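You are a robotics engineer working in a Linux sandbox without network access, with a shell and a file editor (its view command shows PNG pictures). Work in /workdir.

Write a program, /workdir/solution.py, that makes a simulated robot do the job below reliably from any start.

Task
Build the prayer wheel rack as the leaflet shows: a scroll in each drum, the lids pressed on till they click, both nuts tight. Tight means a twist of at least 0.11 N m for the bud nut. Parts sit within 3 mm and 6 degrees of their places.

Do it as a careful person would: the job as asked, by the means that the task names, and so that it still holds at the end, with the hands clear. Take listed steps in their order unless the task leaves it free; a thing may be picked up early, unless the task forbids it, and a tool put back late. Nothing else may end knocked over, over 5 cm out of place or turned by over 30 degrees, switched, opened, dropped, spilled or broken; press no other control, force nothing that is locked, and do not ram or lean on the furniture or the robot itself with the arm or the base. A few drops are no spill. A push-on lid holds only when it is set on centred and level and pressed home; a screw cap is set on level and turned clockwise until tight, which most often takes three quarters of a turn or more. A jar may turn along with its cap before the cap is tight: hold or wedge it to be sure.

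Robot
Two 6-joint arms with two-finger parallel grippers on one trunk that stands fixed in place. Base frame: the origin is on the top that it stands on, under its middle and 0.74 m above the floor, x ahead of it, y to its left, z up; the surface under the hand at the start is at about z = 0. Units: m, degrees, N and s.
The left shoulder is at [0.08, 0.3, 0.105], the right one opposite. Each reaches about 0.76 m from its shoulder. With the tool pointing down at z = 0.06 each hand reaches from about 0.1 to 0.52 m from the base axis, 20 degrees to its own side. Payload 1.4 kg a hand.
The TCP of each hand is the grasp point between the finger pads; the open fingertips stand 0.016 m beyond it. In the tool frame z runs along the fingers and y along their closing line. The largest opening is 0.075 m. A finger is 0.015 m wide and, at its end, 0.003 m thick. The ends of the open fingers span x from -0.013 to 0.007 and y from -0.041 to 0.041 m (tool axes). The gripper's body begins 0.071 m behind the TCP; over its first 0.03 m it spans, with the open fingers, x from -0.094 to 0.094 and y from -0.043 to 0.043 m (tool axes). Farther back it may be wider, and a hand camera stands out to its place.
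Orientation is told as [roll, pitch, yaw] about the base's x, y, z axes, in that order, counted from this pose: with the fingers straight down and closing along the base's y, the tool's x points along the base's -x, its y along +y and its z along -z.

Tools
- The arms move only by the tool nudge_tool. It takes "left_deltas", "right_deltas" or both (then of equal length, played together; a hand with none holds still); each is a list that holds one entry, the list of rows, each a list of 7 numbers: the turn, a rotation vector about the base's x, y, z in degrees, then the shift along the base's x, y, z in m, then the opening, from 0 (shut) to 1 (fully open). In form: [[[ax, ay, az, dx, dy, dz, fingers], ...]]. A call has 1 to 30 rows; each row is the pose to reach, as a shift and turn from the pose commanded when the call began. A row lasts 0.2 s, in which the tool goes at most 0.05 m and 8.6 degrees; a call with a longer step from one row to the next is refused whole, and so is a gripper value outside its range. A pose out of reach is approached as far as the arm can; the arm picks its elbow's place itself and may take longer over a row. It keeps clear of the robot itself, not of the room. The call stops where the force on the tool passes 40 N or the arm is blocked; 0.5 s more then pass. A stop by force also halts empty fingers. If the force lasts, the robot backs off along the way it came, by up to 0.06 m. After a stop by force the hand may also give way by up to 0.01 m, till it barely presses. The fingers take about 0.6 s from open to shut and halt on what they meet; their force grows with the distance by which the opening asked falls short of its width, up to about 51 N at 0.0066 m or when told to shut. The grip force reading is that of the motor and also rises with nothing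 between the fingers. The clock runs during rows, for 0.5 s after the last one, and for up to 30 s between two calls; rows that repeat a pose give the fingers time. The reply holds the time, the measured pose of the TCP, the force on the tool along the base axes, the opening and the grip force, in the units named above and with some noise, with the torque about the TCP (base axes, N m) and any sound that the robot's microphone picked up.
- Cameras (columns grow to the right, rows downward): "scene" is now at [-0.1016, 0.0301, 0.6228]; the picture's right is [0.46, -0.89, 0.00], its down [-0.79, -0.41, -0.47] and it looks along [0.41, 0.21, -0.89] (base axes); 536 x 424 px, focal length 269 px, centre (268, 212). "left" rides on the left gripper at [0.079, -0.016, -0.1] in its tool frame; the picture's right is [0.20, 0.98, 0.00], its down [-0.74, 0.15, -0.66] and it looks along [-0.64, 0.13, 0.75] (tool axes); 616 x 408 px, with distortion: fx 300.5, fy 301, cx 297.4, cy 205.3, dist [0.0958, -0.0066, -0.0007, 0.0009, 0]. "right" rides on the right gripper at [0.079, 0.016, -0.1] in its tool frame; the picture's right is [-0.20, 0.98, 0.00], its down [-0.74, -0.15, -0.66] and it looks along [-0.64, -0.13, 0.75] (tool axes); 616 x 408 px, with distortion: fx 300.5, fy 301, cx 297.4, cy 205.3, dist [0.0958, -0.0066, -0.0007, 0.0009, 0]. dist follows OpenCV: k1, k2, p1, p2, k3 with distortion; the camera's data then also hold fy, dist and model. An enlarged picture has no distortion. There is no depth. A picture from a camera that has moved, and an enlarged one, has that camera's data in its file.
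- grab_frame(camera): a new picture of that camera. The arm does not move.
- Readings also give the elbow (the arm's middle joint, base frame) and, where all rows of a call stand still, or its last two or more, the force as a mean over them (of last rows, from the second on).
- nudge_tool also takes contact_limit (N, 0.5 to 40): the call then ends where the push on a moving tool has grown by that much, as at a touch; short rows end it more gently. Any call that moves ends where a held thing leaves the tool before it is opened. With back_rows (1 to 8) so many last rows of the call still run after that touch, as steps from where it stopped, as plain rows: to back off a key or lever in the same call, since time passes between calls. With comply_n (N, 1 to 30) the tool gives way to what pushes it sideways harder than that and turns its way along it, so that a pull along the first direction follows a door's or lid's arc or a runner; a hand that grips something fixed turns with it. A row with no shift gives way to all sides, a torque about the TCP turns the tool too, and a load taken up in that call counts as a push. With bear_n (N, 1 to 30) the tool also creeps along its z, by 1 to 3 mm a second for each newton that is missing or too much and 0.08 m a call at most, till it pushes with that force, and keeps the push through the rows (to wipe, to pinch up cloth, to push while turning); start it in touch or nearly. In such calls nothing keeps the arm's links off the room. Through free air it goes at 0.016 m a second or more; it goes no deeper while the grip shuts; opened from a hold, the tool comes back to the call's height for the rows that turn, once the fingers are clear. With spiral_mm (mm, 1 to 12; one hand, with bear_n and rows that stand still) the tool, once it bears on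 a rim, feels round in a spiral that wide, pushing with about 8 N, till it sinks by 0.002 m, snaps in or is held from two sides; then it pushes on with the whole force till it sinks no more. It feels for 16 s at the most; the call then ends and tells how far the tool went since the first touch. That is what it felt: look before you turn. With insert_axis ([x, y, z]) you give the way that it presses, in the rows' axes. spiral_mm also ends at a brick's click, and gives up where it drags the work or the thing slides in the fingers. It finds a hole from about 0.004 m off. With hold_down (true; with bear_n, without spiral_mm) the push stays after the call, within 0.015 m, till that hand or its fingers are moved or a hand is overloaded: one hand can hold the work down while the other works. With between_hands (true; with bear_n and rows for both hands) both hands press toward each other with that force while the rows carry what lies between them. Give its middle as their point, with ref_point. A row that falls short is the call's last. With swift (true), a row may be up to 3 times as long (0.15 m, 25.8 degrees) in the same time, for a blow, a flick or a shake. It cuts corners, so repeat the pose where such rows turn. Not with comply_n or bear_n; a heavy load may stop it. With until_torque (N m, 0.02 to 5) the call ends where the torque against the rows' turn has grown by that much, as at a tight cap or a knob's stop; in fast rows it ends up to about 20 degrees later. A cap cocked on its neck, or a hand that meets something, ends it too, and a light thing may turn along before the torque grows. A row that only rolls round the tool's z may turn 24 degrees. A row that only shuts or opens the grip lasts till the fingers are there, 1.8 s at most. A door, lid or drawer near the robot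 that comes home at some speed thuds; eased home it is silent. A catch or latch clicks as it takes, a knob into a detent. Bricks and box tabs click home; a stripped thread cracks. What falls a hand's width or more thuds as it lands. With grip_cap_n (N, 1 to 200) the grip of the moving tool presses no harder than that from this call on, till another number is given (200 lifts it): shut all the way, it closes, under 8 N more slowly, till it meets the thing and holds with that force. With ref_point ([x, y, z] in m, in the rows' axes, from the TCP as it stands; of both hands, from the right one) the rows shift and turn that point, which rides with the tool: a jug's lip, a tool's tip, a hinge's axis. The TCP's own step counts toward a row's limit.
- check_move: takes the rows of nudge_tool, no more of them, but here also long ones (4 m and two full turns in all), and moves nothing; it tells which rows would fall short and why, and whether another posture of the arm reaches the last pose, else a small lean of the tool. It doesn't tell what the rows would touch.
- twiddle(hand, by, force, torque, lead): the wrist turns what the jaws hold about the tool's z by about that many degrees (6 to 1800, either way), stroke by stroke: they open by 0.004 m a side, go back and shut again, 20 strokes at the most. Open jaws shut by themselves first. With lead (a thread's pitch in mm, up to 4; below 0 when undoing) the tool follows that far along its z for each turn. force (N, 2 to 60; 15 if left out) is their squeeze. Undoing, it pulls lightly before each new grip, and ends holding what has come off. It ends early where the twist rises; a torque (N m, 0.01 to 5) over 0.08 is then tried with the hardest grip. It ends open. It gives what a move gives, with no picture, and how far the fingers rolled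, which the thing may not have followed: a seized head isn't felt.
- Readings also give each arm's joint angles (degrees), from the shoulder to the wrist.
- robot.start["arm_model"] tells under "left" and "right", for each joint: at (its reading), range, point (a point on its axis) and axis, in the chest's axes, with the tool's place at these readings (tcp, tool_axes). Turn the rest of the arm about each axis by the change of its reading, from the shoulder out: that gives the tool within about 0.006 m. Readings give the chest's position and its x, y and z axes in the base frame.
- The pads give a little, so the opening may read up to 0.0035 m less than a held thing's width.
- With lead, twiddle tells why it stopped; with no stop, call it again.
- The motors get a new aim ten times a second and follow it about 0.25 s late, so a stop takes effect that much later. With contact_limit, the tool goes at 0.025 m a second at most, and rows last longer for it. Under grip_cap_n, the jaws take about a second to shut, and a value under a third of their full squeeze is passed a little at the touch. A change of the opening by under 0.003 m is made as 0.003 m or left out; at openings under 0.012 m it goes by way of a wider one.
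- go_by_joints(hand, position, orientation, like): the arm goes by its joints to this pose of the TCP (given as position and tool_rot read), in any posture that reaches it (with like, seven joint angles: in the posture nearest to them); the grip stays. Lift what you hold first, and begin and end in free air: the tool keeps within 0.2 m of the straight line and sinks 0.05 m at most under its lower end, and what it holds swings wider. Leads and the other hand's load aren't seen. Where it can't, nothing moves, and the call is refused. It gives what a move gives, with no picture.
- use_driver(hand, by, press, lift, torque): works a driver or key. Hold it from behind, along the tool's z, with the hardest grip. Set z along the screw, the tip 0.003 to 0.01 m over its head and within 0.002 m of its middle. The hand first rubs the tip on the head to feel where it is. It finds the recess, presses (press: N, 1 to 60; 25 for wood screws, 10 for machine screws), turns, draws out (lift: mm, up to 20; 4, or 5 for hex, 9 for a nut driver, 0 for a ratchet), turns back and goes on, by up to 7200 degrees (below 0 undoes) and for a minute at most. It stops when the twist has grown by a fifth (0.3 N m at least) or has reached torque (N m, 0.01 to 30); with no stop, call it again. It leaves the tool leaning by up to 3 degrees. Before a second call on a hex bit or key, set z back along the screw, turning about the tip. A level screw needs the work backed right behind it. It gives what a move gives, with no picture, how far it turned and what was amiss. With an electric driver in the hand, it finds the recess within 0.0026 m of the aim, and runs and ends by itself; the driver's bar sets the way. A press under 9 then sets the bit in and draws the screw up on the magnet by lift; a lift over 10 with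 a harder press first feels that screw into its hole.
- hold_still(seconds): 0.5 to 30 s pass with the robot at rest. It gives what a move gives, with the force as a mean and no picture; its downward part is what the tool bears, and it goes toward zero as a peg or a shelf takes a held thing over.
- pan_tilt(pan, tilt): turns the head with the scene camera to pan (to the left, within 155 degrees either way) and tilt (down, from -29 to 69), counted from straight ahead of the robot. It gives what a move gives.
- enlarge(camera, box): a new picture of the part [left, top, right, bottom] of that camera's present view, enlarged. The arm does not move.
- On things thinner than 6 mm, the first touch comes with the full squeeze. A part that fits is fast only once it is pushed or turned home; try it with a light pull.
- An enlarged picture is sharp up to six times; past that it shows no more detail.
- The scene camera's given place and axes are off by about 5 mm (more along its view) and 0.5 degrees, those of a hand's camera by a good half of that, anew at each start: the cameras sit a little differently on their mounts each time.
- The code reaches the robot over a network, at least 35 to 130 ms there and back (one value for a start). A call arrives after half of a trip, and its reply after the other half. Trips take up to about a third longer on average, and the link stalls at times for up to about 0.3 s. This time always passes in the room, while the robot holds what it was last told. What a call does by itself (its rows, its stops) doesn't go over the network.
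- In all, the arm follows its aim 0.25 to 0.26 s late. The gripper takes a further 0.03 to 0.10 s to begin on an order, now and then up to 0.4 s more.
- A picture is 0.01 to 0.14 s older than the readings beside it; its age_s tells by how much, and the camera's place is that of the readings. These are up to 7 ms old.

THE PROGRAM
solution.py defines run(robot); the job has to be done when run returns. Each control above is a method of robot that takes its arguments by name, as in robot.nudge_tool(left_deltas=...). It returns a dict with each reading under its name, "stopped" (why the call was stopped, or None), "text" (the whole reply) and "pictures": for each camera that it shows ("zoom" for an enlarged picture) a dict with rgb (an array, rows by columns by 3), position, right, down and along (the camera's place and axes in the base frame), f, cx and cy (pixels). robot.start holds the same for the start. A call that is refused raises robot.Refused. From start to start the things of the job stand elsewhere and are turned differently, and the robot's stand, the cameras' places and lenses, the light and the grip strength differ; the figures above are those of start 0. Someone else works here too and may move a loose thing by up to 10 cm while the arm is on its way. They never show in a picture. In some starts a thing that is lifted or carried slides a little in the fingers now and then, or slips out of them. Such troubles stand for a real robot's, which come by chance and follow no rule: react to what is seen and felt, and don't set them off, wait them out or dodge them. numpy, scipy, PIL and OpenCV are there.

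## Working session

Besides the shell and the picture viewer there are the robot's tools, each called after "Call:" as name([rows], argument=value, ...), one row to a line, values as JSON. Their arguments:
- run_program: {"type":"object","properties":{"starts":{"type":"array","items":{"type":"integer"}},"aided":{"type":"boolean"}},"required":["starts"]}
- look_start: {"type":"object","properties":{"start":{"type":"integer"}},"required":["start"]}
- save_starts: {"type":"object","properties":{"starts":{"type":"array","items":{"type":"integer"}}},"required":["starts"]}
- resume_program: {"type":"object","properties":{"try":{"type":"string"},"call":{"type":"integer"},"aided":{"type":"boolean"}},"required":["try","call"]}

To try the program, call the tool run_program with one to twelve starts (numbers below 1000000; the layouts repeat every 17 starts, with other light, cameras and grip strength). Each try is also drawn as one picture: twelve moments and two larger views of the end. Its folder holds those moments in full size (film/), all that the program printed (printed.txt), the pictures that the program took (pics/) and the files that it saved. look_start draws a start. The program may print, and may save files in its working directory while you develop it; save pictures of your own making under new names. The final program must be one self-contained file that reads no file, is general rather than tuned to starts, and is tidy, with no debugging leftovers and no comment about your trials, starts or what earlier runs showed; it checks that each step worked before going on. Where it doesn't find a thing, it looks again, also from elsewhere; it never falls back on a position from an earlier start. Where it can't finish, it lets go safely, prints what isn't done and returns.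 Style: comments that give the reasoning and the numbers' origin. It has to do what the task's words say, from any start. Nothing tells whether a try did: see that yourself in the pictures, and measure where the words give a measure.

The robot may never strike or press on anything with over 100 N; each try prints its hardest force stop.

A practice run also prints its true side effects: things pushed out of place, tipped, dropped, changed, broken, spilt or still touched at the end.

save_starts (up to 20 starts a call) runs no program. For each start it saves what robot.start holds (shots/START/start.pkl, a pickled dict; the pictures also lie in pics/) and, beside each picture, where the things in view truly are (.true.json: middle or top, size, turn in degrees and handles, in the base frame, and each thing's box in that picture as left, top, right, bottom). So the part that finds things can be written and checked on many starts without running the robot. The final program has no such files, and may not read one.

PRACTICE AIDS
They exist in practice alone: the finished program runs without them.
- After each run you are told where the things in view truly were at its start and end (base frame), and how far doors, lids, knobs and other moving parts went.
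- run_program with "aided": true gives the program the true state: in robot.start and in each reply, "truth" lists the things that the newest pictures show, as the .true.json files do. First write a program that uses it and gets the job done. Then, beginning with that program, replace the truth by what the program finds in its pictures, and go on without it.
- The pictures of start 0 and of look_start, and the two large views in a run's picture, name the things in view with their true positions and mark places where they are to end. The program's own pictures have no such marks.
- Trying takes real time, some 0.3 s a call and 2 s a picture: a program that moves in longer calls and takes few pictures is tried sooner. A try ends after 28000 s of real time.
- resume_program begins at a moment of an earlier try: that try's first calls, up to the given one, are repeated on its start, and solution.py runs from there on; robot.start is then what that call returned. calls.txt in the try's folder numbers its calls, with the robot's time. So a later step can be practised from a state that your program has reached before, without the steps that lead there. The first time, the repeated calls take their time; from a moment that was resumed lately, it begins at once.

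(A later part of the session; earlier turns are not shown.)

```bash
cd /workdir; cat src/h_job.py dev/hooks.py; cat sg lg fl res; cat dev/lib.py; cat dev/layouts.json | head -c 1500
```

```text
# ---------------------------------------------------------------------------------------------
# The job
# ---------------------------------------------------------------------------------------------

PATIENCE = 14  # moves spent on one part after which the job is given up


def glance(rig, arm, posture):
    travel(rig, arm, posture)
    view = rig.picture(arm)
    for thing in [rig.stand] + rig.loose():
        if rig.in_sight(view, thing) and norm((thing.pose() - view.camera())[:3, 3]) < 0.6:
            rig.observe(view, thing)
    rig.scan(view)
    rig.note_table(view)


def explore(rig, names):
    """As long as parts are missing, look with the hands' cameras where the table wasn't seen."""
    # Most of what looks like clutter is clutter, but a part may stand hidden behind it.
    worth = (from_bases(GRID) < 0.78) * (from_bases(GRID) > 0.07) * (GRID[..., 0] > 0.03) * (0.15 + (rig.clutter > 0))
    for thing in rig.things:
        worth[thing.shapes[0].distance(apply(inv(thing.pose()), GRID)) < 0.015] = 0
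    for _ in range(8):
        if not any(map(rig.missing, names)):
            return
        unseen = cv2.GaussianBlur(worth * ~rig.searched, (0, 0), 3)
        point = GRID[np.unravel_index(unseen.argmax(), unseen.shape)]
        worth[norm(GRID - point, axis=-1) < 0.09] = 0
        log("explore", point, unseen.max(), [n for n in names if rig.missing(n)])  #DEV
        for arm in rig.arms[::1 if point[1] > 0 else -1]:
            Q = outlooks(rig, arm, point, (0.28, 0.36, 0.46, 0.58), 0.04)
            if len(Q) and not arm.load:
                cameras = forward(arm.hand, Q)[:, :3, 3] - point  # the steeper the view, the less is hidden
                glance(rig, arm, Q[np.argmax(unit(cameras)[:, 2] - 0.3 * posture_cost(Q))])
                park(rig, arm)
                break


def calibrate(rig, arm):
    """Learn an arm's errors by looking at the stand from three postures, at first from well clear."""
    visited = []
    for margin in (0.07, 0.05, 0.04):
        Q = outlooks(rig, arm, apply(rig.stand.pose(), 0.05 * UP), (0.26, 0.33, 0.42, 0.52), margin)
        if len(Q):
            novelty = np.min([norm(Q - q, axis=1) for q in visited], 0) if visited else -norm(Q - tucked(arm, 0), axis=1)
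            visited.append(Q[np.argmax(np.minimum(novelty, 70) - 0.1 * norm(Q - arm.q, axis=1))])
            with contextlib.suppress(Setback):
                travel(rig, arm, visited[-1])
                rig.observe(rig.picture(arm), rig.stand, *ON_TABLE)
            report(rig, arm)  #DEV


def prepare(rig):
    """Draw the arms in, out of the scene camera's way, and find the things."""
    for arm in rig.arms:
        rig.observe_fingers(rig.picture(arm))
        start = arm.pose()
        arm.swing([arm.posture(lifted(arm, shift(*-0.08 * (start[:3, 3] - base_of(arm.hand))) @ start, 0.05)),
                   tucked(arm, arm.q[0])])
    for outward in (60, 0, 30):
        if not rig.stand:
            for arm in rig.arms:
                arm.swing([tucked(arm, outward * SIDE[arm.hand])])
            rig.survey()
    if not rig.stand:
        raise Setback("the stand wasn't found")
    for arm in rig.arms:
        calibrate(rig, arm)
        if any(map(rig.missing, KINDS)):  # with the arm over here, what it hid comes into view
            view = rig.overview(60 * SIDE[arm.hand])
            rig.scan(view)
            rig.note_table(view)
        park(rig, arm)
    explore(rig, KINDS)


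def advance(rig, kind, setbacks):
    """Do the next thing that brings a part of this kind nearer to being fast in its place."""
    places = rig.open_places(kind.name)
    holder = next((arm for arm in rig.arms if arm.load), None)
    if holder and setbacks % 2:
        put_on(rig, holder, places)
    elif holder:  # a second try didn't help, so the part is taken anew
        set_down(rig, holder, free_spots(rig, holder.load))
    elif rig.seated(kind.name):
        (tighten if kind.name == "nut" else reseat)(rig, rig.seated(kind.name)[0])
    elif rig.loose(kind.name):
        part, place, arm, hold, facing, spot = choose(rig, rig.loose(kind.name), places)
        take(rig, arm, part, hold, facing)
        if spot is None:
            put_on(rig, arm, [place])
        else:
            set_down(rig, arm, [spot])
    else:
        raise Setback(f"no {kind.name} is to be found")


def back_off(rig, arm):
    """Lift a hand clear of whatever it was at. It keeps its load, unless that is on the stand."""
    if arm.aim is not None:
        arm.shunned, arm.aim = arm.shunned + [arm.aim], None
    if arm.load and arm.load.place is not None:
        with contextlib.suppress(Setback):  # if it isn't home, it stays on the list
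            leave(rig, arm)
    if arm.load:
        try:
            check_grip(arm, arm.load.kind)
        except Setback:
            rig.things.remove(arm.load)
            arm.load = None
    if not arm.load and arm.opening == 0:
        arm.set_fingers(arm.width + 0.012)
    low = carried(arm.pose(), hand_balls(arm.hand, arm.width))[:, 2].min()
    low = min(low, arm.load.pose()[2, 3]) if arm.load else low
    if low < 0.15:  # the stand with its nuts is that high
        rise(arm, 0.16 - low)
        arm.lose_track()
    park(rig, arm)


def recover(rig, kind):
    """Clear the hands out of the way and look at everything again."""
    for arm in rig.arms:
        back_off(rig, arm)
    rig.searched[:] = False
    rig.survey()
    explore(rig, [kind.name])


def build(rig):
    """Put the parts on kind by kind. Whatever goes wrong, the answer is to back off and look again."""
    for kind in KINDS.values():
        while rig.open_places(kind.name):
            done, setbacks, troubled = len(rig.done), 0, False
            for _ in range(PATIENCE):
                try:
                    if troubled:
                        recover(rig, kind)
                    troubled = False
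                    checkpoint(rig, kind.name)  #DEV
                    if len(rig.done) == done:
                        advance(rig, kind, setbacks)
                except (Setback, ValueError, IndexError) as trouble:
                    log("SETBACK", trouble, "" if isinstance(trouble, Setback) else crash())  #DEV
                    print(f"{kind.name}: {trouble}")
                    setbacks, troubled = setbacks + 1, True
                if len(rig.done) > done and not troubled:
                    break
            else:
                return


def stow(rig):
    """Leave both hands empty and clear of the work."""
    for arm in rig.arms:
        for _ in range(3):
            with contextlib.suppress(Setback):
                back_off(rig, arm)
                if not arm.load:
                    break
                set_down(rig, arm, free_spots(rig, arm.load))


def run(robot):
    rig = Rig(robot)
    try:
        prepare(rig)
    except Setback as trouble:
        log("SETBACK", trouble)  #DEV
        print(f"at the start: {trouble}")
    report(rig)  #DEV
    if rig.stand:
        build(rig)
        stow(rig)
    undone = [f"{len(rig.open_places(name))} x {name}" for name in KINDS if rig.open_places(name)]
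    print("Not done: " + ", ".join(undone) if undone else "The rack is built.")
    log("FINISHED", undone, "real %.0f cpu %.0f" % (_time.time() - DEV.t0, _time.process_time()))  #DEV
import pickle as _pk, os as _os, time as _time
np.set_printoptions(linewidth=250,precision=3,suppress=True)
class DEV: keep=True; f=None; calls=0; clock=0; truth=[]; n=0; pic=0; t0=_time.time(); quiet=False; rig=None; ft=[]; cmds=[]
def log(*a):
    if DEV.quiet: return
    if DEV.f is None: DEV.f=open('log.txt','w')
    print('%4d %6.1f'%(DEV.calls,DEV.clock),*[np.array2string(x,precision=4 if np.abs(x).max()<1 and x.shape==(3,) else 2,separator=' ',max_line_width=300) if isinstance(x,np.ndarray) and x.size else x for x in a],file=DEV.f,flush=True)
def crash():
    import traceback; return 'CRASH '+traceback.format_exc().replace('\n',' | ')[-900:]
def count_call(name,reply):
    DEV.calls+=1; DEV.clock=reply.get('clock',DEV.clock)
    if reply.get('truth'): DEV.truth=reply['truth']
    t=reply['text']
    if name=='nudge_tool' and DEV.rig:
        for a in DEV.rig.arms: DEV.ft.append((DEV.calls,a.hand,reply[a.hand+'_joint angles'],reply.get(a.hand+'_mean force'),reply[a.hand+'_ft_force'],reply[a.hand+'_torque'],a.load is not None))
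    if reply.get('stopped') or name not in('nudge_tool','grab_frame','enlarge','pan_tilt','check_move') or 'sound' in t.lower() or 'hear' in t.lower() or 'microphone' in t.lower(): log('TEXT',name,' | '.join(l for l in t.split('\n') if not l.startswith(('left_','right_','chest','clock','head pan')))[:700])
NAMES={'stand':'wheel stand','bush':'bearing bush','drum':'wheel drum','scroll':'paper scroll','lid':'drum lid','rail':'top rail','nut':'bud nut'}
def report(rig,arm=None):
    x=rig.belief.x
    if arm: s=x[arm.slot]; log("calib",arm.hand,"zero",s[:6],"sag",s[6:10],"offset",s[10:13]*1000,"play",s[13:19],"drift",s[19:]*1000); return
    for t in rig.things: log('thing',t.name,t.pose()[:3,3],round(float(heading(t.pose()[:3,0])),1),type(t.carrier).__name__)
    im=np.dstack([rig.bare*120,rig.bare*120,rig.covered*120+(rig.clutter<0)*130]).astype(np.uint8)
    for t in rig.things: cv2.circle(im,tuple(int(v) for v in (t.pose()[1::-1,3]-GRID[0,0,1::-1])/CELL),2,(0,255,0),-1)
    cv2.imwrite('map.png',cv2.resize(im[::-1,::-1],None,fx=3,fy=3,interpolation=0))
def shape_name(s): return ([k for k in SHAPES if SHAPES[k][0] is s[0]]+[None])[0]
def show_fit(view,shapes,prior,T,others,cov,after,share,count,good):
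    name=shape_name(shapes) or 'fingers'; d=gap(prior,T)
    log('fit',name,view.arm.hand if view.arm else 'scene','OK' if good else 'BAD','share %.2f n %d maha %.1f'%(share,count,d@inv(cov)@d),'d',d*np.r_[[57.3]*3,[1000]*3],'sd',np.sqrt(np.diag(after))[3:]*1000,'f %d swell %.2f'%(view.f[0],fit.last['swell']))
    if name=='fingers' and good or DEV.quiet: return
    if not hasattr(view,'im'): view.im=cv2.resize(cv2.cvtColor(view.picture['rgb'],cv2.COLOR_RGB2BGR),None,fx=1.5,fy=1.5,interpolation=cv2.INTER_CUBIC); view.no=DEV.calls; cv2.putText(view.im,str(view.no),(5,20),0,0.7,(255,255,0),2)
    P,M,C=outline(shapes,T,others); uv,n,g,ok=in_pixels(view,T,P,M)
    for p in uv[ok]: cv2.circle(view.im,tuple(int(x) for x in np.round(((p+.5)*1.5-.5)*8)),6,(0,255,0) if good else (255,0,255),-1,cv2.LINE_AA,3)
    _os.makedirs('fits',exist_ok=True); cv2.imwrite('fits/%04d.jpg'%view.no,view.im)
    if view.arm:
        DEV.n+=1; pic=dict(view.picture); pic['rgb']=cv2.imencode('.png',pic['rgb'])[1] if not good or DEV.keep else None
        if pic['rgb'] is not None: pic['done']=list(DEV.rig.done) if DEV.rig else []; _pk.dump((pic,name,prior,T,cov,[(p,shape_name(s) or view.arm.width) for p,s in others],share,good),open('fits/%04d_%s_%d.pkl'%(view.no,name,DEV.n),'wb'))

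def dump_rig(rig):
    th=rig.things; ref=lambda c: None if c is None else ('arm',rig.arms.index(c)) if isinstance(c,Arm) else ('thing',th.index(c))
    skip=('rig','belief','robot','arms','things','stand','shapes','kind','carrier','load')
    own=lambda o:{k:v for k,v in vars(o).items() if k not in skip}
    return dict(calls=DEV.calls,rig=own(rig),belief=vars(rig.belief),stand=ref(rig.stand),arms=[(own(a),ref(a.load)) for a in rig.arms],things=[(own(t),ref(t.carrier)) for t in th])
def load_rig(robot,d):
    rig=Rig.__new__(Rig); rig.clicked=False; rig.chance=np.random.default_rng(0); rig.done=[]; vars(rig).update(d['rig']); rig.robot=robot; rig.belief=Belief(); vars(rig.belief).update(d['belief'])
    rig.arms=[Arm.__new__(Arm) for _ in d['arms']]; rig.things=[Thing.__new__(Thing) for _ in d['things']]
    get=lambda r: None if r is None else (rig.arms if r[0]=='arm' else rig.things)[r[1]]
    for a,(v,l) in zip(rig.arms,d['arms']): a.aim=None; a.shunned=[]; vars(a).update(v); a.rig=rig; a.belief=rig.belief; a.load=get(l)
    for t,(v,c) in zip(rig.things,d['things']): vars(t).update(v); t.belief=rig.belief; t.shapes=SHAPES[t.name]; t.kind=KINDS.get(t.name); t.carrier=get(c); t.bias=t.bias if hasattr(t,'bias') else rig.belief.add(np.diag([0.035,0.035,0.015])**2*({'nut':1}.get(t.name,0.01))**2)
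    rig.stand=get(d['stand']); [rig.finish(t) for t in list(rig.things) if getattr(t,'fast',0)]; rig.stand.shapes=assembly(rig.done); DEV.calls=d['calls']; DEV.rig=rig; [a.take(robot.start) for a in rig.arms if robot and 'left_position' in robot.start]; return rig
def checkpoint(rig,tag):
    DEV.rig=rig
    if DEV.quiet: return
    _os.makedirs('ck',exist_ok=True); import gzip
    with gzip.open('ck/%d.pkl.gz'%DEV.calls,'wb',compresslevel=1) as f: _pk.dump(dump_rig(rig),f)
    log('CHECKPOINT',tag,'real %.0f'%(_time.time()-DEV.t0)); _pk.dump((DEV.ft,DEV.cmds),open('ft.pkl','wb'))
def resume(robot,path):
    import gzip
    return load_rig(robot,_pk.load(gzip.open('/workdir/runs/'+path)))
def truth_error(rig,arm,part,more=False):
    T=[t for t in DEV.truth if t['name']==NAMES[part.name]]; S=[t for t in DEV.truth if t['name']=='wheel stand']
    if not T or not S: return
    c=apply(part.pose(),part.kind.height/2*UP); t=min(T,key=lambda t:norm(t['centre']-c))
    e=(c-apply(rig.stand.pose(),0.06585*UP))-(np.array(t['centre'])-S[0]['centre'])
    cam=(arm.pose()@arm.lens)[:3,3]; v=unit(c-cam); l=unit(np.cross(UP,v)); u=np.cross(v,l)
    log('ERR',part.name,'view %.1f lat %.1f up %.1f dist %.0f | z %.1f'%(e@v/MM,e@l/MM,e@u/MM,norm(c-cam)/MM,e[2]/MM),'true',np.array(t['centre'])/MM,{k:v for k,v in t.items() if k not in('name','centre','size','box')} if more else '','stand',S[0]['centre'],S[0].get('yaw',''))
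#!/bin/bash
# sg RUN [from] [to] [extra include]
awk -v a=${2:-0} -v b=${3:-99999} '$1>=a && $1<=b' /workdir/runs/$1*/log.txt | grep -E "SETBACK|ERR|TIGHT|FINISHED|threaded|SEATED|TEXT|stroke|STROKE|explore|BAD|PLAN|put_on|CRASH${4:+|$4}" | sed 's/  */ /g; s/\[ /[/g; s/ stand \[.*//' | cut -c1-${W:-150}
#!/bin/bash
# lg RUN [from] [to] [extra exclude]
awk -v a=${2:-0} -v b=${3:-99999} '$1>=a && $1<=b' /workdir/runs/$1*/log.txt | grep -v "like\|fit fingers\|scene OK\|found\| thing \|travel\|calib${4:+\|$4}" | sed 's/  */ /g; s/\[ /[/g' | cut -c1-${W:-170}
#!/bin/bash
# fl RUNDIR from to [extra include] : motion log
awk -v a=$2 -v b=$3 '$1>=a && $1<=b' /workdir/runs/$1/log.txt | grep -E "PLAN|travel|follow|SETBACK|align|put_on|TEXT|held|gauge|press|STROKE${4:+|$4}" | sed 's/  */ /g; s/\[ /[/g; s/ stand \[.*//' | cut -c1-${W:-150}
#!/bin/bash
sed "s/RUN/$1/; s/CALL/$2/" /workdir/dev/${3:-x_res.py} > /workdir/dev/x_tmp.py; cd /workdir; python build.py x_tmp.py
import glob,os,sys,pickle,json,time
sys.path[:0]=['/workdir','/workdir/dev']
for _f in sorted(glob.glob('/workdir/src/*.py')): exec(compile(open(_f).read(),_f,'exec'))
exec(open('/workdir/dev/hooks.py').read())
from mont import mont
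from scipy.spatial import cKDTree
np.set_printoptions(linewidth=220,precision=3,suppress=True)
def adjoint(T):
    R,t=T[:3,:3],T[:3,3]; A=np.zeros((6,6)); A[:3,:3]=A[3:,3:]=R; A[3:,:3]=np.cross(t,R.T).T; return A
def camcov(T,rot,mm):
    A=adjoint(inv(T)); return A@spread(rot,mm)@A.T
def draw(view,shapes,T,others=(),k=2,im=None,col=(0,255,0),gamma=1):
    if im is None: im=cv2.resize((255*(cv2.cvtColor(view.picture['rgb'],cv2.COLOR_RGB2BGR)/255.)**gamma).astype(np.uint8),None,fx=k,fy=k,interpolation=cv2.INTER_CUBIC)
    P,M,C=outline(shapes,T,others); uv,n,g,ok=in_pixels(view,T,P,M)
    for p in uv[ok]: cv2.circle(im,tuple(int(x) for x in np.round(((p+.5)*k-.5)*8)),7,col,-1,cv2.LINE_AA,3)
    return im
def refine(make,dims,free,obs,iters=6,minshare=0.35,prior=0.05):
    """obs: list of [view,T,cov,T0,others]"""
    dims=dict(dims)
    for it in range(iters):
        A=np.eye(len(free))*prior; b=np.zeros(len(free)); shares=[]; rs=[]; sw=[]
        for o in obs:
            v,T,cov,T0,others=o[:5]; S=make(**dims)
            T,c,sh,n=fit(v,S,T,T0,cov,others); F=fit.last; o[1]=T; shares.append(sh)
            if sh<minshare: continue
            P0,M0,_=outline(S,T,others); D=[]; g=norm(F['J'][:,3:6],axis=1); sw.append(F['swell'])
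            for k in free:
                d=dict(dims); d[k]+=0.01; P1,M1,_=outline(make(**d),T,others)
                j=cKDTree(np.c_[P1,M1*0.003]).query(np.c_[F['P'],F['M']*0.003])[1]
                D.append(np.clip(((P1[j]-F['P'])*F['M']).sum(1)/0.01,-0.002,0.002)*g)
            D=np.array(D).T; w=F['w']/(2*F['sigma'])**2; J=F['J']; W=np.pad(inv(cov),(0,1))+np.diag([0]*6+[0.3**-2]); H=J.T@(J*w[:,None])+W; B=J.T@(D*w[:,None])
            A+=D.T@(D*w[:,None])-B.T@np.linalg.solve(H,B); b+=D.T@(w*F['res'])-B.T@np.linalg.solve(H,J.T@(w*F['res'])-W@np.r_[gap(T0,T),F['swell']]); rs.append(np.sqrt((w*F['res']**2).sum()/w.sum()))
        x=np.linalg.solve(A,b)
        for k,dx in zip(free,x): dims[k]+=float(np.clip(dx,-1.5,1.5))
        if it in(0,iters-1): print(it,'share %.2f/%.2f rms %.3f swell %.2f+-%.2f'%(np.median(shares),min(shares),np.median(rs),np.mean(sw),np.std(sw)),{k:round(dims[k],2) for k in free})
    print('sd',np.round(np.sqrt(np.diag(inv(A))),2))
    return dims
def read_pose(r,h):
    T=shift(*r[h+'_position']); T[:3,:3]=Rotation.from_euler('xyz',r[h+'_tool_rot'],degrees=True).as_matrix(); return T@DOWN
def load_fit(f):
    pic,name,prior,T,cov,oth,share,good=pickle.load(open(f,'rb')); pic['rgb']=cv2.imdecode(pic['rgb'],1); vw=View(pic)
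    S=lambda s: assembly(pic.get('done',[])) if s=='stand' else SHAPES[s] if isinstance(s,str) else finger_shapes(s)
    return vw,S(name) if name!='fingers' else None,prior,T,cov,[(p,S(s)) for p,s in oth]
def marks(vw,T,k=2,crop=None):
    im=cv2.resize(vw.picture['rgb'][:,:,::-1],None,fx=k,fy=k,interpolation=cv2.INTER_CUBIC); Fl=fit.last
    for p,w in zip(vw.project(apply(T,Fl['P'])),Fl['w']): cv2.circle(im,tuple(int(x) for x in np.round(((p+.5)*k-.5)*8)),10,(0,255,0) if w>.5 else (255,0,255),-1,cv2.LINE_AA,3)
    return im if crop is None else im[int(crop[1]*k):int(crop[3]*k),int(crop[0]*k):int(crop[2]*k)]
{"0": [["stand", 0.3, 0.317, -86.0], ["bush", 0.42, 0.344, -75.0], ["drum", 0.221, 0.556, -74.0], ["scroll", 0.186, 0.436, 136.0], ["bush", 0.226, 0.627, 36.0], ["drum", 0.128, 0.564, 137.0], ["scroll", 0.396, -0.169, -11.0], ["bush", 0.141, 0.05, 70.0], ["drum", 0.039, 0.089, 95.0], ["scroll", 0.128, -0.022, 138.0], ["rail", 0.193, 0.238, -94.0], ["lid", 0.347, 0.053, 57.0], ["lid", 0.342, -0.09, 156.0], ["nut", 0.338, 0.68, -168.0], ["nut", 0.239, -0.127, 79.0]], "1": [["stand", 0.276, 0.07, -90.0], ["drum", 0.201, 0.335, -49.0], ["scroll", 0.401, 0.543, 147.0], ["bush", 0.118, 0.113, 10.0], ["drum", 0.11, 0.483, 135.0], ["scroll", 0.273, -0.276, 119.0], ["bush", 0.126, -0.015, -129.0], ["drum", 0.198, -0.161, 4.0], ["scroll", 0.202, -0.349, 65.0], ["rail", 0.195, 0.059, -89.0], ["lid", 0.375, 0.128, -180.0], ["lid", 0.334, -0.166, -34.0], ["lid", 0.517, -0.254, -170.0], ["nut", 0.408, 0.439, -23.0], ["nut", 0.403, -0.193, -98.0], ["bush", 0.349, 0.0501, 0.0]], "2": [["stand", 0.29, -0.23, -90.0], ["bush", 0.08, -0.088, 145.0], ["drum", 0.129, -0.163, 11.0], ["scroll", 0.398, -0.124, 126.0], ["bush", 0.374, 0.187, -33.0], ["drum", 0.242, -0.011, 130.0], ["scroll",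 0.334, -0.604, 180.0], ["bush", 0.412, -0.23, 46.0], ["drum", 0.349, -0.507, -57.0], ["scroll", 0.317, -0.43, -20.0], ["rail", 0.202, -0.236, -85.0], ["lid", 0.184, 0.106, 73.0], ["lid", 0.037, -0.56, -60.0], ["lid", 0.163, -0.574, -35.0], ["nut", 0.315, 0.106, 118.0], ["nut", 0.1978, -0.4217, -0.0]], "3": [["stan
```

```bash
cd /workdir; ls runs | tail -12; for r in 025_start131 025_start127 025_start123 025_start128; do echo == $r; grep -E "SETBACK|TEXT|FINISHED" runs/$r/log.txt | sed 's/  */ /g' | cut -c1-190 | head -40; done
```

```text
022_start113
022_start114
022_start115
023_start1
024_start1
024_start3
025_start121
025_start123
025_start124
025_start127
025_start128
025_start131
== 025_start131
 612 451.5 TEXT nudge_tool left joints allow a turn about the tool's z of: [130.0, -120.0] | heard: snap
 670 490.3 TEXT nudge_tool left joints allow a turn about the tool's z of: [120.0, -130.0] | heard: snap
 718 520.7 TEXT nudge_tool left joints allow a turn about the tool's z of: [120.0, -130.0] | heard: snap
 782 568.6 TEXT nudge_tool left joints allow a turn about the tool's z of: [120.0, -120.0] | stopped in row 6 (left hand): the held thing left the tool; the commanded pose is now the measure
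 782 568.6 SETBACK the left arm stopped: stopped in row 6 (left hand): the held thing left the tool; the commanded pose is now the measured one 
 786 573.1 TEXT go_by_joints 
 950 680.5 SETBACK the nut can't be put on as it is held 
 953 684.0 TEXT go_by_joints 
1351 1044.2 SETBACK no nut is to be found 
1597 1175.2 SETBACK the nut didn't go onto the tip 
1600 1177.7 TEXT go_by_joints 
1821 1292.9 SETBACK the nut didn't go onto the tip 
1824 1295.2 TEXT go_by_joints 
2020 1383.7 SETBACK the nut didn't go onto the tip 
2023 1386.1 TEXT go_by_joints 
2122 1436.0 SETBACK the nut can't be put on as it is held 
2125 1439.7 TEXT go_by_joints 
2128 1442.2 TEXT nudge_tool left joints allow a turn about the tool's z of: [130.0, -120.0] | heard: thud | stopped in row 7 (left hand): the held thing left the tool; the commanded pose is 
2128 1442.2 SETBACK the left arm stopped: stopped in row 7 (left hand): the held thing left the tool; the commanded pose is now the measured one 
2130 1443.7 TEXT go_by_joints 
2271 1536.2 SETBACK no nut is to be found 
2412 1618.1 SETBACK no nut is to be found 
2547 1698.3 SETBACK no nut is to be found 
2689 1781.2 SETBACK no nut is to be found 
2831 1863.8 SETBACK no nut is to be found 
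2972 1945.2 SETBACK no nut is to be found 
2972 1945.2 FINISHED ['1 x nut'] real 4130 cpu 450
== 025_start127
 80 60.1 SETBACK no clear way for the right arm
 189 152.5 TEXT nudge_tool right joints allow a turn about the tool's z of: [130.0, -100.0] | heard: thud | stopped in row 6 (right hand): the held thing left the tool; the commanded pose is
 189 152.5 SETBACK the right arm stopped: stopped in row 6 (right hand): the held thing left the tool; the commanded pose is now the measured one 
 191 154.2 TEXT go_by_joints 
 351 305.0 SETBACK the drum isn't seen where it was 
 354 310.1 TEXT go_by_joints 
 378 331.2 SETBACK the drum isn't seen where it was 
 381 336.4 TEXT go_by_joints 
 405 357.3 SETBACK the drum isn't seen where it was 
 408 362.5 TEXT go_by_joints 
 428 380.7 SETBACK the drum isn't seen where it was 
 431 385.7 TEXT go_by_joints 
 460 409.7 SETBACK the drum isn't seen where it was 
 463 414.6 TEXT go_by_joints 
 488 435.4 SETBACK a pose is out of reach 
 491 440.7 TEXT go_by_joints 
 520 466.8 SETBACK the drum isn't seen in the fingers 
 523 471.8 TEXT go_by_joints 
 539 486.2 SETBACK the drum isn't seen in the fingers 
 542 489.5 TEXT go_by_joints 
 562 508.7 SETBACK the drum isn't seen in the fingers 
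 565 513.0 TEXT go_by_joints 
 583 531.0 SETBACK the drum isn't seen in the fingers 
 586 534.4 TEXT go_by_joints 
 604 551.9 SETBACK the drum isn't seen in the fingers 
 607 556.2 TEXT go_by_joints 
 624 572.5 SETBACK the drum isn't seen in the fingers 
 627 575.9 TEXT go_by_joints 
 645 593.7 SETBACK the drum isn't seen in the fingers 
 648 598.0 TEXT go_by_joints 
 664 614.8 SETBACK the drum isn't seen in the fingers 
 667 618.3 TEXT go_by_joints 
 677 633.5 TEXT go_by_joints 
 680 637.3 TEXT nudge_tool right joints allow a turn about the tool's z of: [130.0, -130.0] | heard: thud | stopped in row 13 (right hand): the held thing left the tool; the commanded pose i
 682 639.5 TEXT go_by_joints 
 685 642.8 FINISHED ['1 x drum', '3 x scroll', '3 x lid', '1 x rail', '2 x nut'] real 877 cpu 114
== 025_start123
 250 235.2 SETBACK the left arm fell short 
 272 249.3 SETBACK no clear way for the left arm 
 282 263.2 SETBACK no clear way for the left arm 
 342 324.4 SETBACK the right hand doesn't come to rest at the stand 
 345 326.8 TEXT go_by_joints 
 442 420.8 TEXT nudge_tool left joints allow a turn about the tool's z of: [0.0, -70.0] | the left forearm leant on something, up to 11 N | stops so far: 1 | stopped in row 16 (right hand): 
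 442 420.8 SETBACK the left arm stopped: stopped in row 16 (right hand): the arm was blocked; the commanded pose is now the measured one 
 443 420.8 SETBACK go_by_joints was refused: it found no way there; nothing moved 
 444 420.8 SETBACK go_by_joints was refused: it found no way there; nothing moved 
 445 420.8 SETBACK go_by_joints was refused: it found no way there; nothing moved 
 446 420.8 SETBACK go_by_joints was refused: it found no way there; nothing moved 
 447 420.8 SETBACK go_by_joints was refused: it found no way there; nothing moved 
 448 420.8 SETBACK go_by_joints was refused: it found no way there; nothing moved 
 449 420.8 SETBACK go_by_joints was refused: it found no way there; nothing moved 
 450 420.8 SETBACK go_by_joints was refused: it found no way there; nothing moved 
 451 420.8 SETBACK go_by_joints was refused: it found no way there; nothing moved 
 452 420.8 SETBACK go_by_joints was refused: it found no way there; nothing moved 
 453 420.8 SETBACK go_by_joints was refused: it found no way there; nothing moved 
 454 420.8 SETBACK go_by_joints was refused: it found no way there; nothing moved 
 455 420.8 SETBACK go_by_joints was refused: it found no way there; nothing moved 
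 458 420.8 FINISHED ['1 x drum', '3 x scroll', '3 x lid', '1 x rail', '2 x nut'] real 614 cpu 105
== 025_start128
 106 49.3 SETBACK no clear way for the left arm
 481 340.0 SETBACK the scroll didn't go onto the tip 
 484 343.8 TEXT go_by_joints 
 749 529.8 TEXT nudge_tool right joints allow a turn about the tool's z of: [120.0, -120.0] | heard: snap
 805 577.5 TEXT nudge_tool right joints allow a turn about the tool's z of: [110.0, -130.0] | heard: snap
 860 618.1 TEXT nudge_tool left joints allow a turn about the tool's z of: [230.0, -10.0] | heard: snap
 882 622.5 SETBACK no clear way for the left arm 
 885 627.7 TEXT go_by_joints 
 988 690.7 SETBACK the right hand doesn't come to rest at the stand 
 991 692.8 TEXT go_by_joints 
1622 1330.5 FINISHED [] real 3611 cpu 216
```

```bash
cd /workdir; ls runs/025_start131 | head -20; ./lg 025_start131 735 800 | head -60; head -c 1500 runs/025_start131/printed.txt
```

```text
calls.txt
ck
film
film.png
fits
ft.pkl
log.txt
map.png
pics
printed.txt
solution.py
 735 532.8 fit rail left OK share 0.84 n 99 maha 0.5 d [0.08 0.04 -0.03 -0.39 0.44 -0.57] sd [0.5075 0.1234 0.3927] f 300 swell -0.18
 735 532.8 align rail 0 off 0.84 [-0.12 0.4 -0.26 -1.44 -0.8 -0.57]
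 736 534.4 grip rail 0.0297
 738 536.2 follow left miss [-0.41 -0.41 0.16 0.26 -0.1 0.51] mm [-2.22 -0.97 0.16] way [0. -1. -1. 1. 0. 0.] 
 739 536.2 fit rail left OK share 0.90 n 81 maha 0.4 d [0.13 0.05 -0.18 -0.03 0.18 0.41] sd [0.558 0.1045 0.4337] f 300 swell -0.18
 739 536.2 held rail [0.14 -0.05 -0.16 0.76 0.17 -0.17]
 739 536.2 put_on rail 0 facing 1 drop 0.0 cost 1.34
 742 539.3 follow left miss [0.19 0.04 0.29 -0.23 0.11 -0.27] mm [0.2 1.29 -1.36] way [1. 1. 1. -1. -1. -1.] 
 743 539.3 fit rail left OK share 0.90 n 81 maha 0.1 d [0.11 0. -0.01 0. 0.03 0. ] sd [0.4521 0.0904 0.3542] f 300 swell -0.21
 743 539.3 fit stand left OK share 0.84 n 33 maha 0.7 d [0.04 -0.08 0.4 1.54 0.07 -0.62] sd [1.93 0.4 1.88] f 300 swell -0.03
 745 541.3 follow left miss [0. 0.23 -0.3 0.01 -0.02 -0.21] mm [1.45 -0.03 0.34] way [1. -1. 1. -1. -1. -1.] 
 746 541.3 fit rail left OK share 0.89 n 80 maha 0.0 d [-0.03 -0. -0. -0.01 -0.02 0. ] sd [0.3721 0.1185 0.2898] f 300 swell -0.18
 746 541.3 fit stand left OK share 0.88 n 33 maha 0.2 d [-0.03 0. 0.1 0.15 -0.33 0.03] sd [2.14 0.41 1.98] f 300 swell -0.03
 746 541.3 align stand 0 off 1.54 [0.04 0.04 0.3 -1.18 0.26 -0.26]
 748 543.2 follow left miss [-0.03 0.22 -0.28 0.26 -0.05 -0.17] mm [0.2617 -0.2756 0.2462] way [1. -1. 1. -1. -1. -1.] 
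 749 543.2 fit rail left OK share 0.90 n 80 maha 0.0 d [0.04 -0.01 -0. 0.02 0.01 -0.01] sd [0.3456 0.0842 0.2722] f 300 swell -0.19
 749 543.2 fit stand left OK share 0.85 n 33 maha 0.3 d [0.06 -0.02 0. 0.11 0.51 -0.01] sd [2.16 0.4 1.98] f 300 swell 0.04
 749 543.2 align stand 1 off 0.89 [0.04 -0.07 0.21 -0.59 0.26 -0.26]
 749 543.2 ERR rail view 0.5 lat 0.3 up 1.8 dist 140 | z 0.9 true [325. 312. 143.] stand [0.325, 0.311, 0.066] -74.0
 749 543.2 CHECKPOINT hover rail real 964
 751 545.1 follow left miss [0.07 0.03 0.13 -0.05 -0.05 -0.08] mm [-0.2346 0.1915 -0.699 ] way [0. -1. 1. -1. 0. 1.] 
 752 545.1 fit rail left OK share 0.88 n 80 maha 0.0 d [-0.04 0.02 -0. 0.03 -0.01 -0.01] sd [0.3204 0.1125 0.2528] f 300 swell -0.18
 752 545.1 fit stand left OK share 0.84 n 33 maha 0.2 d [-0.02 0. 0.13 0.05 -0.29 0.03] sd [2.29 0.41 2.05] f 300 swell -0.03
 752 545.1 threaded rail 0 0 [-0.17 0.01 -0.15 -0.23 -0.62 -9.75]
 752 545.1 ERR rail view 0.3 lat 0.3 up 1.6 dist 140 | z 0.9 true [324. 312. 128.] stand [0.325, 0.311, 0.066] -74.0
 754 546.7 follow left miss [0. -0.25 -0.02 0.07 -0.1 -0. ] mm [-0.32 -0.3 1.14] way [0. 0. 1. -1. 0. 0.] 
 754 546.7 CHECKPOINT lowered rail real 980
 756 548.1 fit stand left OK share 0.87 n 28 maha 0.2 d [0.04 -0. -0.1 0.04 0.47 -0.04] sd [2.47 0.42 2.11] f 300 swell 0.02
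 756 548.1 fit rail left OK share 0.90 n 100 maha 0.7 d [0.27 0.05 -0.1 0.37 -0.49 0.4 ] sd [0.591 0.1431 0.449 ] f 300 swell -0.06
 756 548.1 SEATED rail 0 True [-0.01 0.12 106.52]
 756 548.1 ERR rail view 1.0 lat 0.6 up 1.2 dist 140 | z 0.2 true [324. 312. 114.] stand [0.325, 0.311, 0.066] -74.0
 758 550.1 follow left miss [0.1 -0.42 0.55 -0.53 -0.1 0.5 ] mm [-0.5053 0.0646 -0.6074] way [0. 1. -1. 1. 0. 0.] 
 758 550.1 CHECKPOINT nut real 988
 758 550.1 PLAN nut [0.294 0.6316 0. ] -128 left grasp 5 facing 60 lean 0 cost 1.60 take 0.21 give 1.18 None None
 761 556.4 follow left miss [0.46 -0.02 -0.36 0.22 -0.25 -0.15] mm [-1.7 2.16 1.84] way [1. -1. 1. -1. 1. 1.] 
 762 556.4 fit nut left OK share 0.80 n 78 maha 0.4 d [-0.04 0.01 0.03 -0.15 1.36 0.95] sd [0.38 0.86 1.27] f 300 swell -0.01
 763 556.4 fit nut left OK share 0.48 n 78 maha 10.6 d [-0.04 0.17 0.04 0.08 0.48 -1.52] sd [0.1913 0.4037 0.5608] f 1024 swell -0.10
 765 558.2 follow left miss [0.29 0.14 -0.03 0.07 -0.42 0.1 ] mm [-0.7831 0.1989 -0.8971] way [-1. 1. 1. -1. 1. 0.] 
 766 558.2 fit nut left OK share 0.67 n 80 maha 1.9 d [0.08 -0.04 -0.13 1.04 -1. -0.4 ] sd [0.2813 0.6096 0.7177] f 300 swell -0.00
 767 558.2 fit nut left OK share 0.63 n 80 maha 4.2 d [-0.03 0.11 -0.05 -0.27 -0.55 0.17] sd [0.1507 0.3225 0.3737] f 963 swell 0.08
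 767 558.2 align nut 0 off 0.65 [0.33 0.36 -0.42 1.49 -1.88 0.56]
 769 560.1 follow left miss [0.25 -0.25 0.27 0.25 -0.2 0.24] mm [-2.09 -1.22 0.13] way [-1. 1. 1. -1. 1. 0.] 
 770 560.1 fit nut left OK share 0.76 n 76 maha 0.3 d [0.11 0.07 0.01 0.11 0.61 0.25] sd [0.2865 0.652 0.5308] f 300 swell -0.05
 771 560.1 fit nut left OK share 0.69 n 76 maha 1.8 d [0.01 0.1 -0.03 -0.02 -0.33 0.02] sd [0.1521 0.3371 0.2774] f 900 swell 0.04
 771 560.1 align nut 0 off 1.26 [0.44 0.12 -0.42 2.16 1.57 0.22]
 773 562.0 follow left miss [0.38 -0.25 0.35 0.2 -0.39 0.16] mm [-2.61 -1.22 -0.28] way [-1. 1. 1. -1. 1. 1.] 
 774 562.0 fit nut left OK share 0.77 n 76 maha 2.3 d [0.01 0.09 -0. -0.33 0.39 -0.06] sd [0.1712 0.3665 0.2966] f 300 swell -0.23
 775 562.0 fit nut left OK share 0.72 n 76 maha 0.7 d [-0.03 0.1 -0. 0.01 -0.02 -0.13] sd [0.1234 0.2659 0.2199] f 904 swell -0.05
 775 562.0 align nut 1 off 1.33 [0.49 0.24 -0.4 2.25 1.72 0.04]
 777 563.8 follow left miss [0.04 -0.12 0.22 0.08 0.17 0.12] mm [-1.35 -0.77 -0.32] way [-1. 1. 1. -1. 1. 1.] 
 778 563.8 fit nut left OK share 0.74 n 76 maha 0.3 d [0.07 -0.07 -0. 0.27 0.33 0.16] sd [0.1861 0.409 0.3328] f 300 swell -0.16
 779 563.8 fit nut left OK share 0.71 n 76 maha 1.9 d [-0.01 0.09 -0.03 0.06 -0.18 -0.11] sd [0.1276 0.2817 0.2319] f 895 swell 0.01
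 779 563.8 align nut 2 off 0.92 [0.12 -0.19 -0.23 1.7 0.95 0.37]
 780 565.9 grip nut 0.0246
 785 572.4 follow left miss [-0.1 0.06 0.05 -0.41 -0. 0.2 ] mm [1.66 0.83 -0.28] way [0. 1. -1. 1. 0. 0.] 
 786 573.1 TEXT go_by_joints 
 786 573.1 regained left [0. -0.4 0.4 -0.5 0. 0.1]
 789 575.6 follow left miss [0.3 -0.72 -0.22 0.13 -0.1 0.2 ] mm [-1.32 -0.78 3.58] way [1. -1. 1. 1. -1. -1.] 
nut: the left arm stopped: stopped in row 6 (left hand): the held thing left the tool; the commanded pose is now the measured one
nut: the nut can't be put on as it is held
nut: no nut is to be found
nut: the nut didn't go onto the tip
nut: the nut didn't go onto the tip
nut: the nut didn't go onto the tip
nut: the nut can't be put on as it is held
nut: the left arm stopped: stopped in row 7 (left hand): the held thing left the tool; the commanded pose is now the measured one
nut: no nut is to be found
nut: no nut is to be found
nut: no nut is to be found
nut: no nut is to be found
nut: no nut is to be found
nut: no nut is to be found
Not done: 1 x nut
```

```bash
cd /workdir; grep -E "^ ?(14[0-9][0-9]|13[5-9][0-9]) " runs/025_start131/log.txt | grep -vE "follow|travel|align" | sed 's/  */ /g' | cut -c1-170 | tail -50
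```

```text
1466 1101.1 fit nut left OK share 0.56 n 64 maha 0.2 d [-0.31 -0.23 0.01 -0.05 -0.03 0.05] sd [0.707 0.1926 0.4177] f 300 swell 0.04
1466 1101.1 fit nut left OK share 0.62 n 63 maha 1.1 d [-0.76 -5.63 -0.18 0.7 -0.14 0.34] sd [1.16 0.28 0.78] f 300 swell -0.00
1466 1101.1 fit nut left OK share 0.68 n 66 maha 1.6 d [ -1.87 -19.8 -0.69 4.83 0.26 -0.09] sd [0.89 0.3 1.05] f 300 swell -0.01
1467 1101.1 fit nut left BAD share 0.42 n 64 maha 1.1 d [-0.03 -0.09 -0. -0.01 0.15 0.02] sd [0.4908 0.1486 0.2814] f 891 swell 0.01
1467 1101.1 fit stand left OK share 0.81 n 52 maha 0.6 d [-0.1 -0. -0.1 -0.5 0.66 -0.22] sd [0.9223 0.4992 0.643 ] f 300 swell -0.01
1470 1103.6 fit nut left OK share 0.52 n 64 maha 0.3 d [-0.3 -0.24 0. 0. -0.07 0.06] sd [0.6408 0.1826 0.3774] f 300 swell 0.03
1470 1103.6 fit nut left OK share 0.58 n 62 maha 1.1 d [-0.45 -5.75 -0.22 0.31 -0.33 0.63] sd [1.17 0.29 0.79] f 300 swell 0.02
1470 1103.6 fit nut left OK share 0.64 n 67 maha 1.7 d [ -2.25 -19.32 -0.69 5.05 0.16 -0.26] sd [0.92 0.31 1.05] f 300 swell -0.01
1471 1103.6 fit nut left BAD share 0.39 n 64 maha 0.7 d [ 0.03 -0.14 -0.01 -0.03 0.12 0.04] sd [0.4769 0.1453 0.2686] f 891 swell 0.01
1471 1103.6 fit stand left OK share 0.82 n 48 maha 2.2 d [ 0.16 0.25 0.19 -0.87 -0.26 0.68] sd [0.73 0.4621 0.4897] f 300 swell 0.03
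1471 1103.6 gauge [-1.31 -0.59 -0.28 0.15 0.36 3.17]
1471 1103.6 ERR nut view -2.0 lat 4.6 up 7.0 dist 136 | z 7.2 true [299. 410. 131.] stand [0.324, 0.311, 0.066] -74.0
1471 1103.6 gauged [-1.06 0.08 -0.25 4.35 0.98 0.31] [-0.0357 -0.0843 -0.0378]
1471 1103.6 ERR nut view 2.8 lat 4.7 up 6.4 dist 139 | z 4.7 true [299. 410. 131.] stand [0.324, 0.311, 0.066] -74.0
1476 1107.5 fit nut left OK share 0.58 n 64 maha 0.2 d [-0.21 -0.08 0.01 -0.06 -0.02 0.1 ] sd [0.5714 0.1698 0.3448] f 300 swell 0.08
1476 1107.5 fit nut left OK share 0.64 n 62 maha 1.1 d [-0.49 -5.49 -0.22 -0.25 -0.41 1.03] sd [1.13 0.28 0.78] f 300 swell 0.04
1476 1107.5 fit nut left OK share 0.67 n 67 maha 1.7 d [ -2.36 -19.2 -0.72 4.13 -0.05 0.3 ] sd [0.9 0.31 1.04] f 300 swell 0.00
1477 1107.5 fit nut left OK share 0.44 n 65 maha 1.1 d [ 0.01 -0.07 -0. -0.13 0.12 0.12] sd [0.4191 0.1265 0.2423] f 913 swell 0.06
1477 1107.5 fit stand left OK share 0.70 n 65 maha 4.0 d [ 0.49 0.02 -0.26 1.2 2.66 -1.5 ] sd [0.7586 0.6766 0.6698] f 300 swell -0.34
1480 1110.1 fit nut left OK share 0.56 n 64 maha 0.2 d [-0.11 -0.06 0. -0. -0.09 -0.01] sd [0.4272 0.146 0.252 ] f 300 swell 0.01
1480 1110.1 fit nut left OK share 0.62 n 62 maha 1.3 d [-0.24 -6.01 -0.26 0.06 -0.52 0.78] sd [1.12 0.28 0.79] f 300 swell 0.04
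1480 1110.1 fit nut left OK share 0.66 n 67 maha 1.6 d [ -2.3 -18.81 -0.76 4.22 -0.2 0.07] sd [0.91 0.31 1.04] f 300 swell 0.00
1481 1110.1 fit nut left OK share 0.45 n 65 maha 0.5 d [ 0. -0.07 -0. -0.05 0.08 0.07] sd [0.3554 0.114 0.2033] f 913 swell 0.05
1481 1110.1 fit stand left OK share 0.73 n 65 maha 0.5 d [ 0.07 -0.03 -0.03 0.61 0.2 -0.06] sd [0.6928 0.6653 0.6145] f 300 swell -0.14
1484 1112.6 fit nut left OK share 0.57 n 64 maha 0.2 d [-0.07 -0.06 -0. -0. -0.1 -0. ] sd [0.3722 0.1365 0.2206] f 300 swell 0.02
1484 1112.6 fit nut left OK share 0.62 n 64 maha 1.1 d [-0.3 -5.56 -0.25 0.22 -0.46 0.65] sd [1.12 0.27 0.78] f 300 swell 0.03
1484 1112.6 fit nut left OK share 0.66 n 67 maha 1.5 d [ -2.1 -18.71 -0.78 4.28 -0.17 0.02] sd [0.91 0.31 1.04] f 300 swell 0.00
1485 1112.6 fit nut left OK share 0.46 n 65 maha 0.3 d [-0.01 -0.07 -0. -0.04 0.07 0.05] sd [0.323 0.1061 0.184 ] f 913 swell 0.05
1485 1112.6 fit stand left OK share 0.72 n 64 maha 0.2 d [ 0.02 0.01 -0.1 -0.11 0.1 0.19] sd [0.6987 0.6831 0.6127] f 300 swell -0.01
1485 1112.6 ERR nut view -0.7 lat 4.4 up 6.9 dist 139 | z 6.6 true [293. 434. 143.] stand [0.324, 0.311, 0.066] -74.0
1485 1112.6 CHECKPOINT hover nut real 2482
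1488 1114.9 fit nut left OK share 0.59 n 64 maha 0.3 d [-0.06 -0.01 0. 0.01 -0.12 0.03] sd [0.3437 0.1286 0.2043] f 300 swell 0.03
1488 1114.9 fit nut left OK share 0.65 n 63 maha 0.8 d [-0.33 -4.48 -0.2 0.06 -0.43 0.66] sd [1.13 0.27 0.77] f 300 swell 0.03
1488 1114.9 fit nut left OK share 0.66 n 67 maha 1.4 d [ -1.9 -18.47 -0.78 4.26 -0.15 0.05] sd [0.91 0.31 1.04] f 300 swell 0.00
1489 1114.9 fit nut left OK share 0.44 n 65 maha 0.5 d [-0.01 -0.1 -0. -0. 0.08 0.06] sd [0.3036 0.1032 0.1743] f 913 swell 0.03
1489 1114.9 fit stand left OK share 0.73 n 63 maha 0.0 d [-0.01 0.06 0.02 -0.18 -0.05 0.1 ] sd [0.7669 0.7215 0.6568] f 300 swell -0.08
1489 1114.9 threaded nut 0 0 [-1.3 -0.61 -0.13 0.99 -0.16 2.54]
1489 1114.9 ERR nut view -0.2 lat 4.6 up 6.9 dist 139 | z 6.4 true [293. 434. 141.] stand [0.324, 0.311, 0.066] -74.0
1492 1116.9 fit nut left OK share 0.56 n 64 maha 0.3 d [-0.05 -0.05 -0. 0.01 -0.1 0.01] sd [0.3266 0.1274 0.1965] f 300 swell 0.02
1492 1116.9 fit nut left OK share 0.63 n 64 maha 1.1 d [-0.09 -5.7 -0.27 0.19 -0.45 0.65] sd [1.11 0.27 0.78] f 300 swell 0.04
1492 1116.9 fit nut left OK share 0.66 n 67 maha 1.4 d [ -1.89 -18.61 -0.82 4.35 -0.1 -0.04] sd [0.9 0.31 1.04] f 300 swell 0.00
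1493 1116.9 fit nut left OK share 0.44 n 65 maha 0.5 d [-0.01 -0. 0. -0.02 0.09 0.05] sd [0.2925 0.1001 0.169 ] f 913 swell 0.06
1493 1116.9 fit stand left OK share 0.73 n 67 maha 1.9 d [ 0.23 -0.03 0.21 0.97 0.96 -0.02] sd [0.7868 0.6798 0.7005] f 300 swell -0.16
1496 1119.5 fit nut left OK share 0.56 n 64 maha 0.3 d [-0.04 -0.06 -0. -0.01 -0.1 -0.01] sd [0.3171 0.1254 0.1922] f 300 swell 0.05
1496 1119.5 fit nut left OK share 0.64 n 64 maha 1.0 d [ 0.05 -5.49 -0.27 0.03 -0.46 0.68] sd [1.11 0.27 0.78] f 300 swell 0.04
1496 1119.5 fit nut left OK share 0.67 n 67 maha 1.4 d [ -1.87 -18.69 -0.83 4.26 -0.12 -0.02] sd [0.9 0.31 1.04] f 300 swell 0.00
1497 1119.5 fit nut left OK share 0.45 n 65 maha 0.5 d [ 0.01 -0.03 -0. -0.03 0.1 0.05] sd [0.285 0.0988 0.1665] f 913 swell 0.05
1497 1119.5 fit stand left OK share 0.67 n 68 maha 0.3 d [ 0.06 -0.02 0.09 0.48 -0.17 -0.16] sd [0.753 0.7186 0.6776] f 300 swell -0.18
1497 1119.5 ERR nut view 0.1 lat 4.5 up 7.1 dist 139 | z 6.5 true [293. 435. 144.] stand [0.324, 0.311, 0.066] -74.0
1497 1119.5 CHECKPOINT hover nut real 2506
```

```bash
cd /workdir; ls runs/025_start131/fits/*.jpg | awk -F/ '{print $NF}' | awk -F. '$1>=1420 && $1<=1470' | tr '\n' ' '; cat crop.py mont.py; cd runs/025_start131/fits; python ../../../mont.py /tmp/m.png 3 0.6 $(ls *.jpg | awk -F. '$1>=1425 && $1<=1467' | awk 'NR%2==0' | head -9)
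```

```text
1437.jpg 1444.jpg 1445.jpg 1448.jpg 1449.jpg 1452.jpg 1453.jpg 1457.jpg 1458.jpg 1462.jpg 1463.jpg 1466.jpg 1467.jpg 1470.jpg """crop.py cols scale l,t,r,b files... -> /tmp/m.png (box in the 1.5x fit picture)"""
import sys,cv2,numpy as np
cols,k=int(sys.argv[1]),float(sys.argv[2]); l,t,r,b=map(int,sys.argv[3].split(',')); ims=[]
for f in sys.argv[4:]:
    im=cv2.resize(cv2.imread(f)[t:b,l:r],None,fx=k,fy=k,interpolation=cv2.INTER_AREA); cv2.putText(im,f.split('start')[-1].replace('/fits','')[:-4],(3,14),0,0.5,(255,255,0),1); ims.append(im)
while len(ims)%cols: ims.append(0*ims[0])
cv2.imwrite('/tmp/m.png',np.vstack([np.hstack(ims[i:i+cols]) for i in range(0,len(ims),cols)]))
import sys, cv2, numpy as np
def mont(files,out,cols=2,scale=1.0,label=True):
    ims=[]
    for f in files:
        im=cv2.imread(f) if isinstance(f,str) else f
        if scale!=1: im=cv2.resize(im,None,fx=scale,fy=scale,interpolation=cv2.INTER_CUBIC if scale>1 else cv2.INTER_AREA)
        if label and isinstance(f,str): cv2.putText(im,'/'.join(f.split('/')[-3:]),(3,12),0,0.4,(255,255,0),1)
        ims.append(im)
    h=max(i.shape[0] for i in ims); w=max(i.shape[1] for i in ims)
    rows=(len(ims)+cols-1)//cols
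    M=np.zeros((rows*h,cols*w,3),np.uint8)
    for k,i in enumerate(ims):
        M[k//cols*h:k//cols*h+i.shape[0],k%cols*w:k%cols*w+i.shape[1]]=i
    cv2.imwrite(out,M)
if __name__=='__main__':
    mont(sys.argv[4:],sys.argv[1],int(sys.argv[2]),float(sys.argv[3]))
```

```bash
cd /workdir/runs/025_start131/fits; python ../../../mont.py /tmp/m.png 3 0.55 1437.jpg 1444.jpg 1445.jpg 1449.jpg 1453.jpg 1457.jpg 1458.jpg 1463.jpg 1467.jpg
```

```text
(no output)
```

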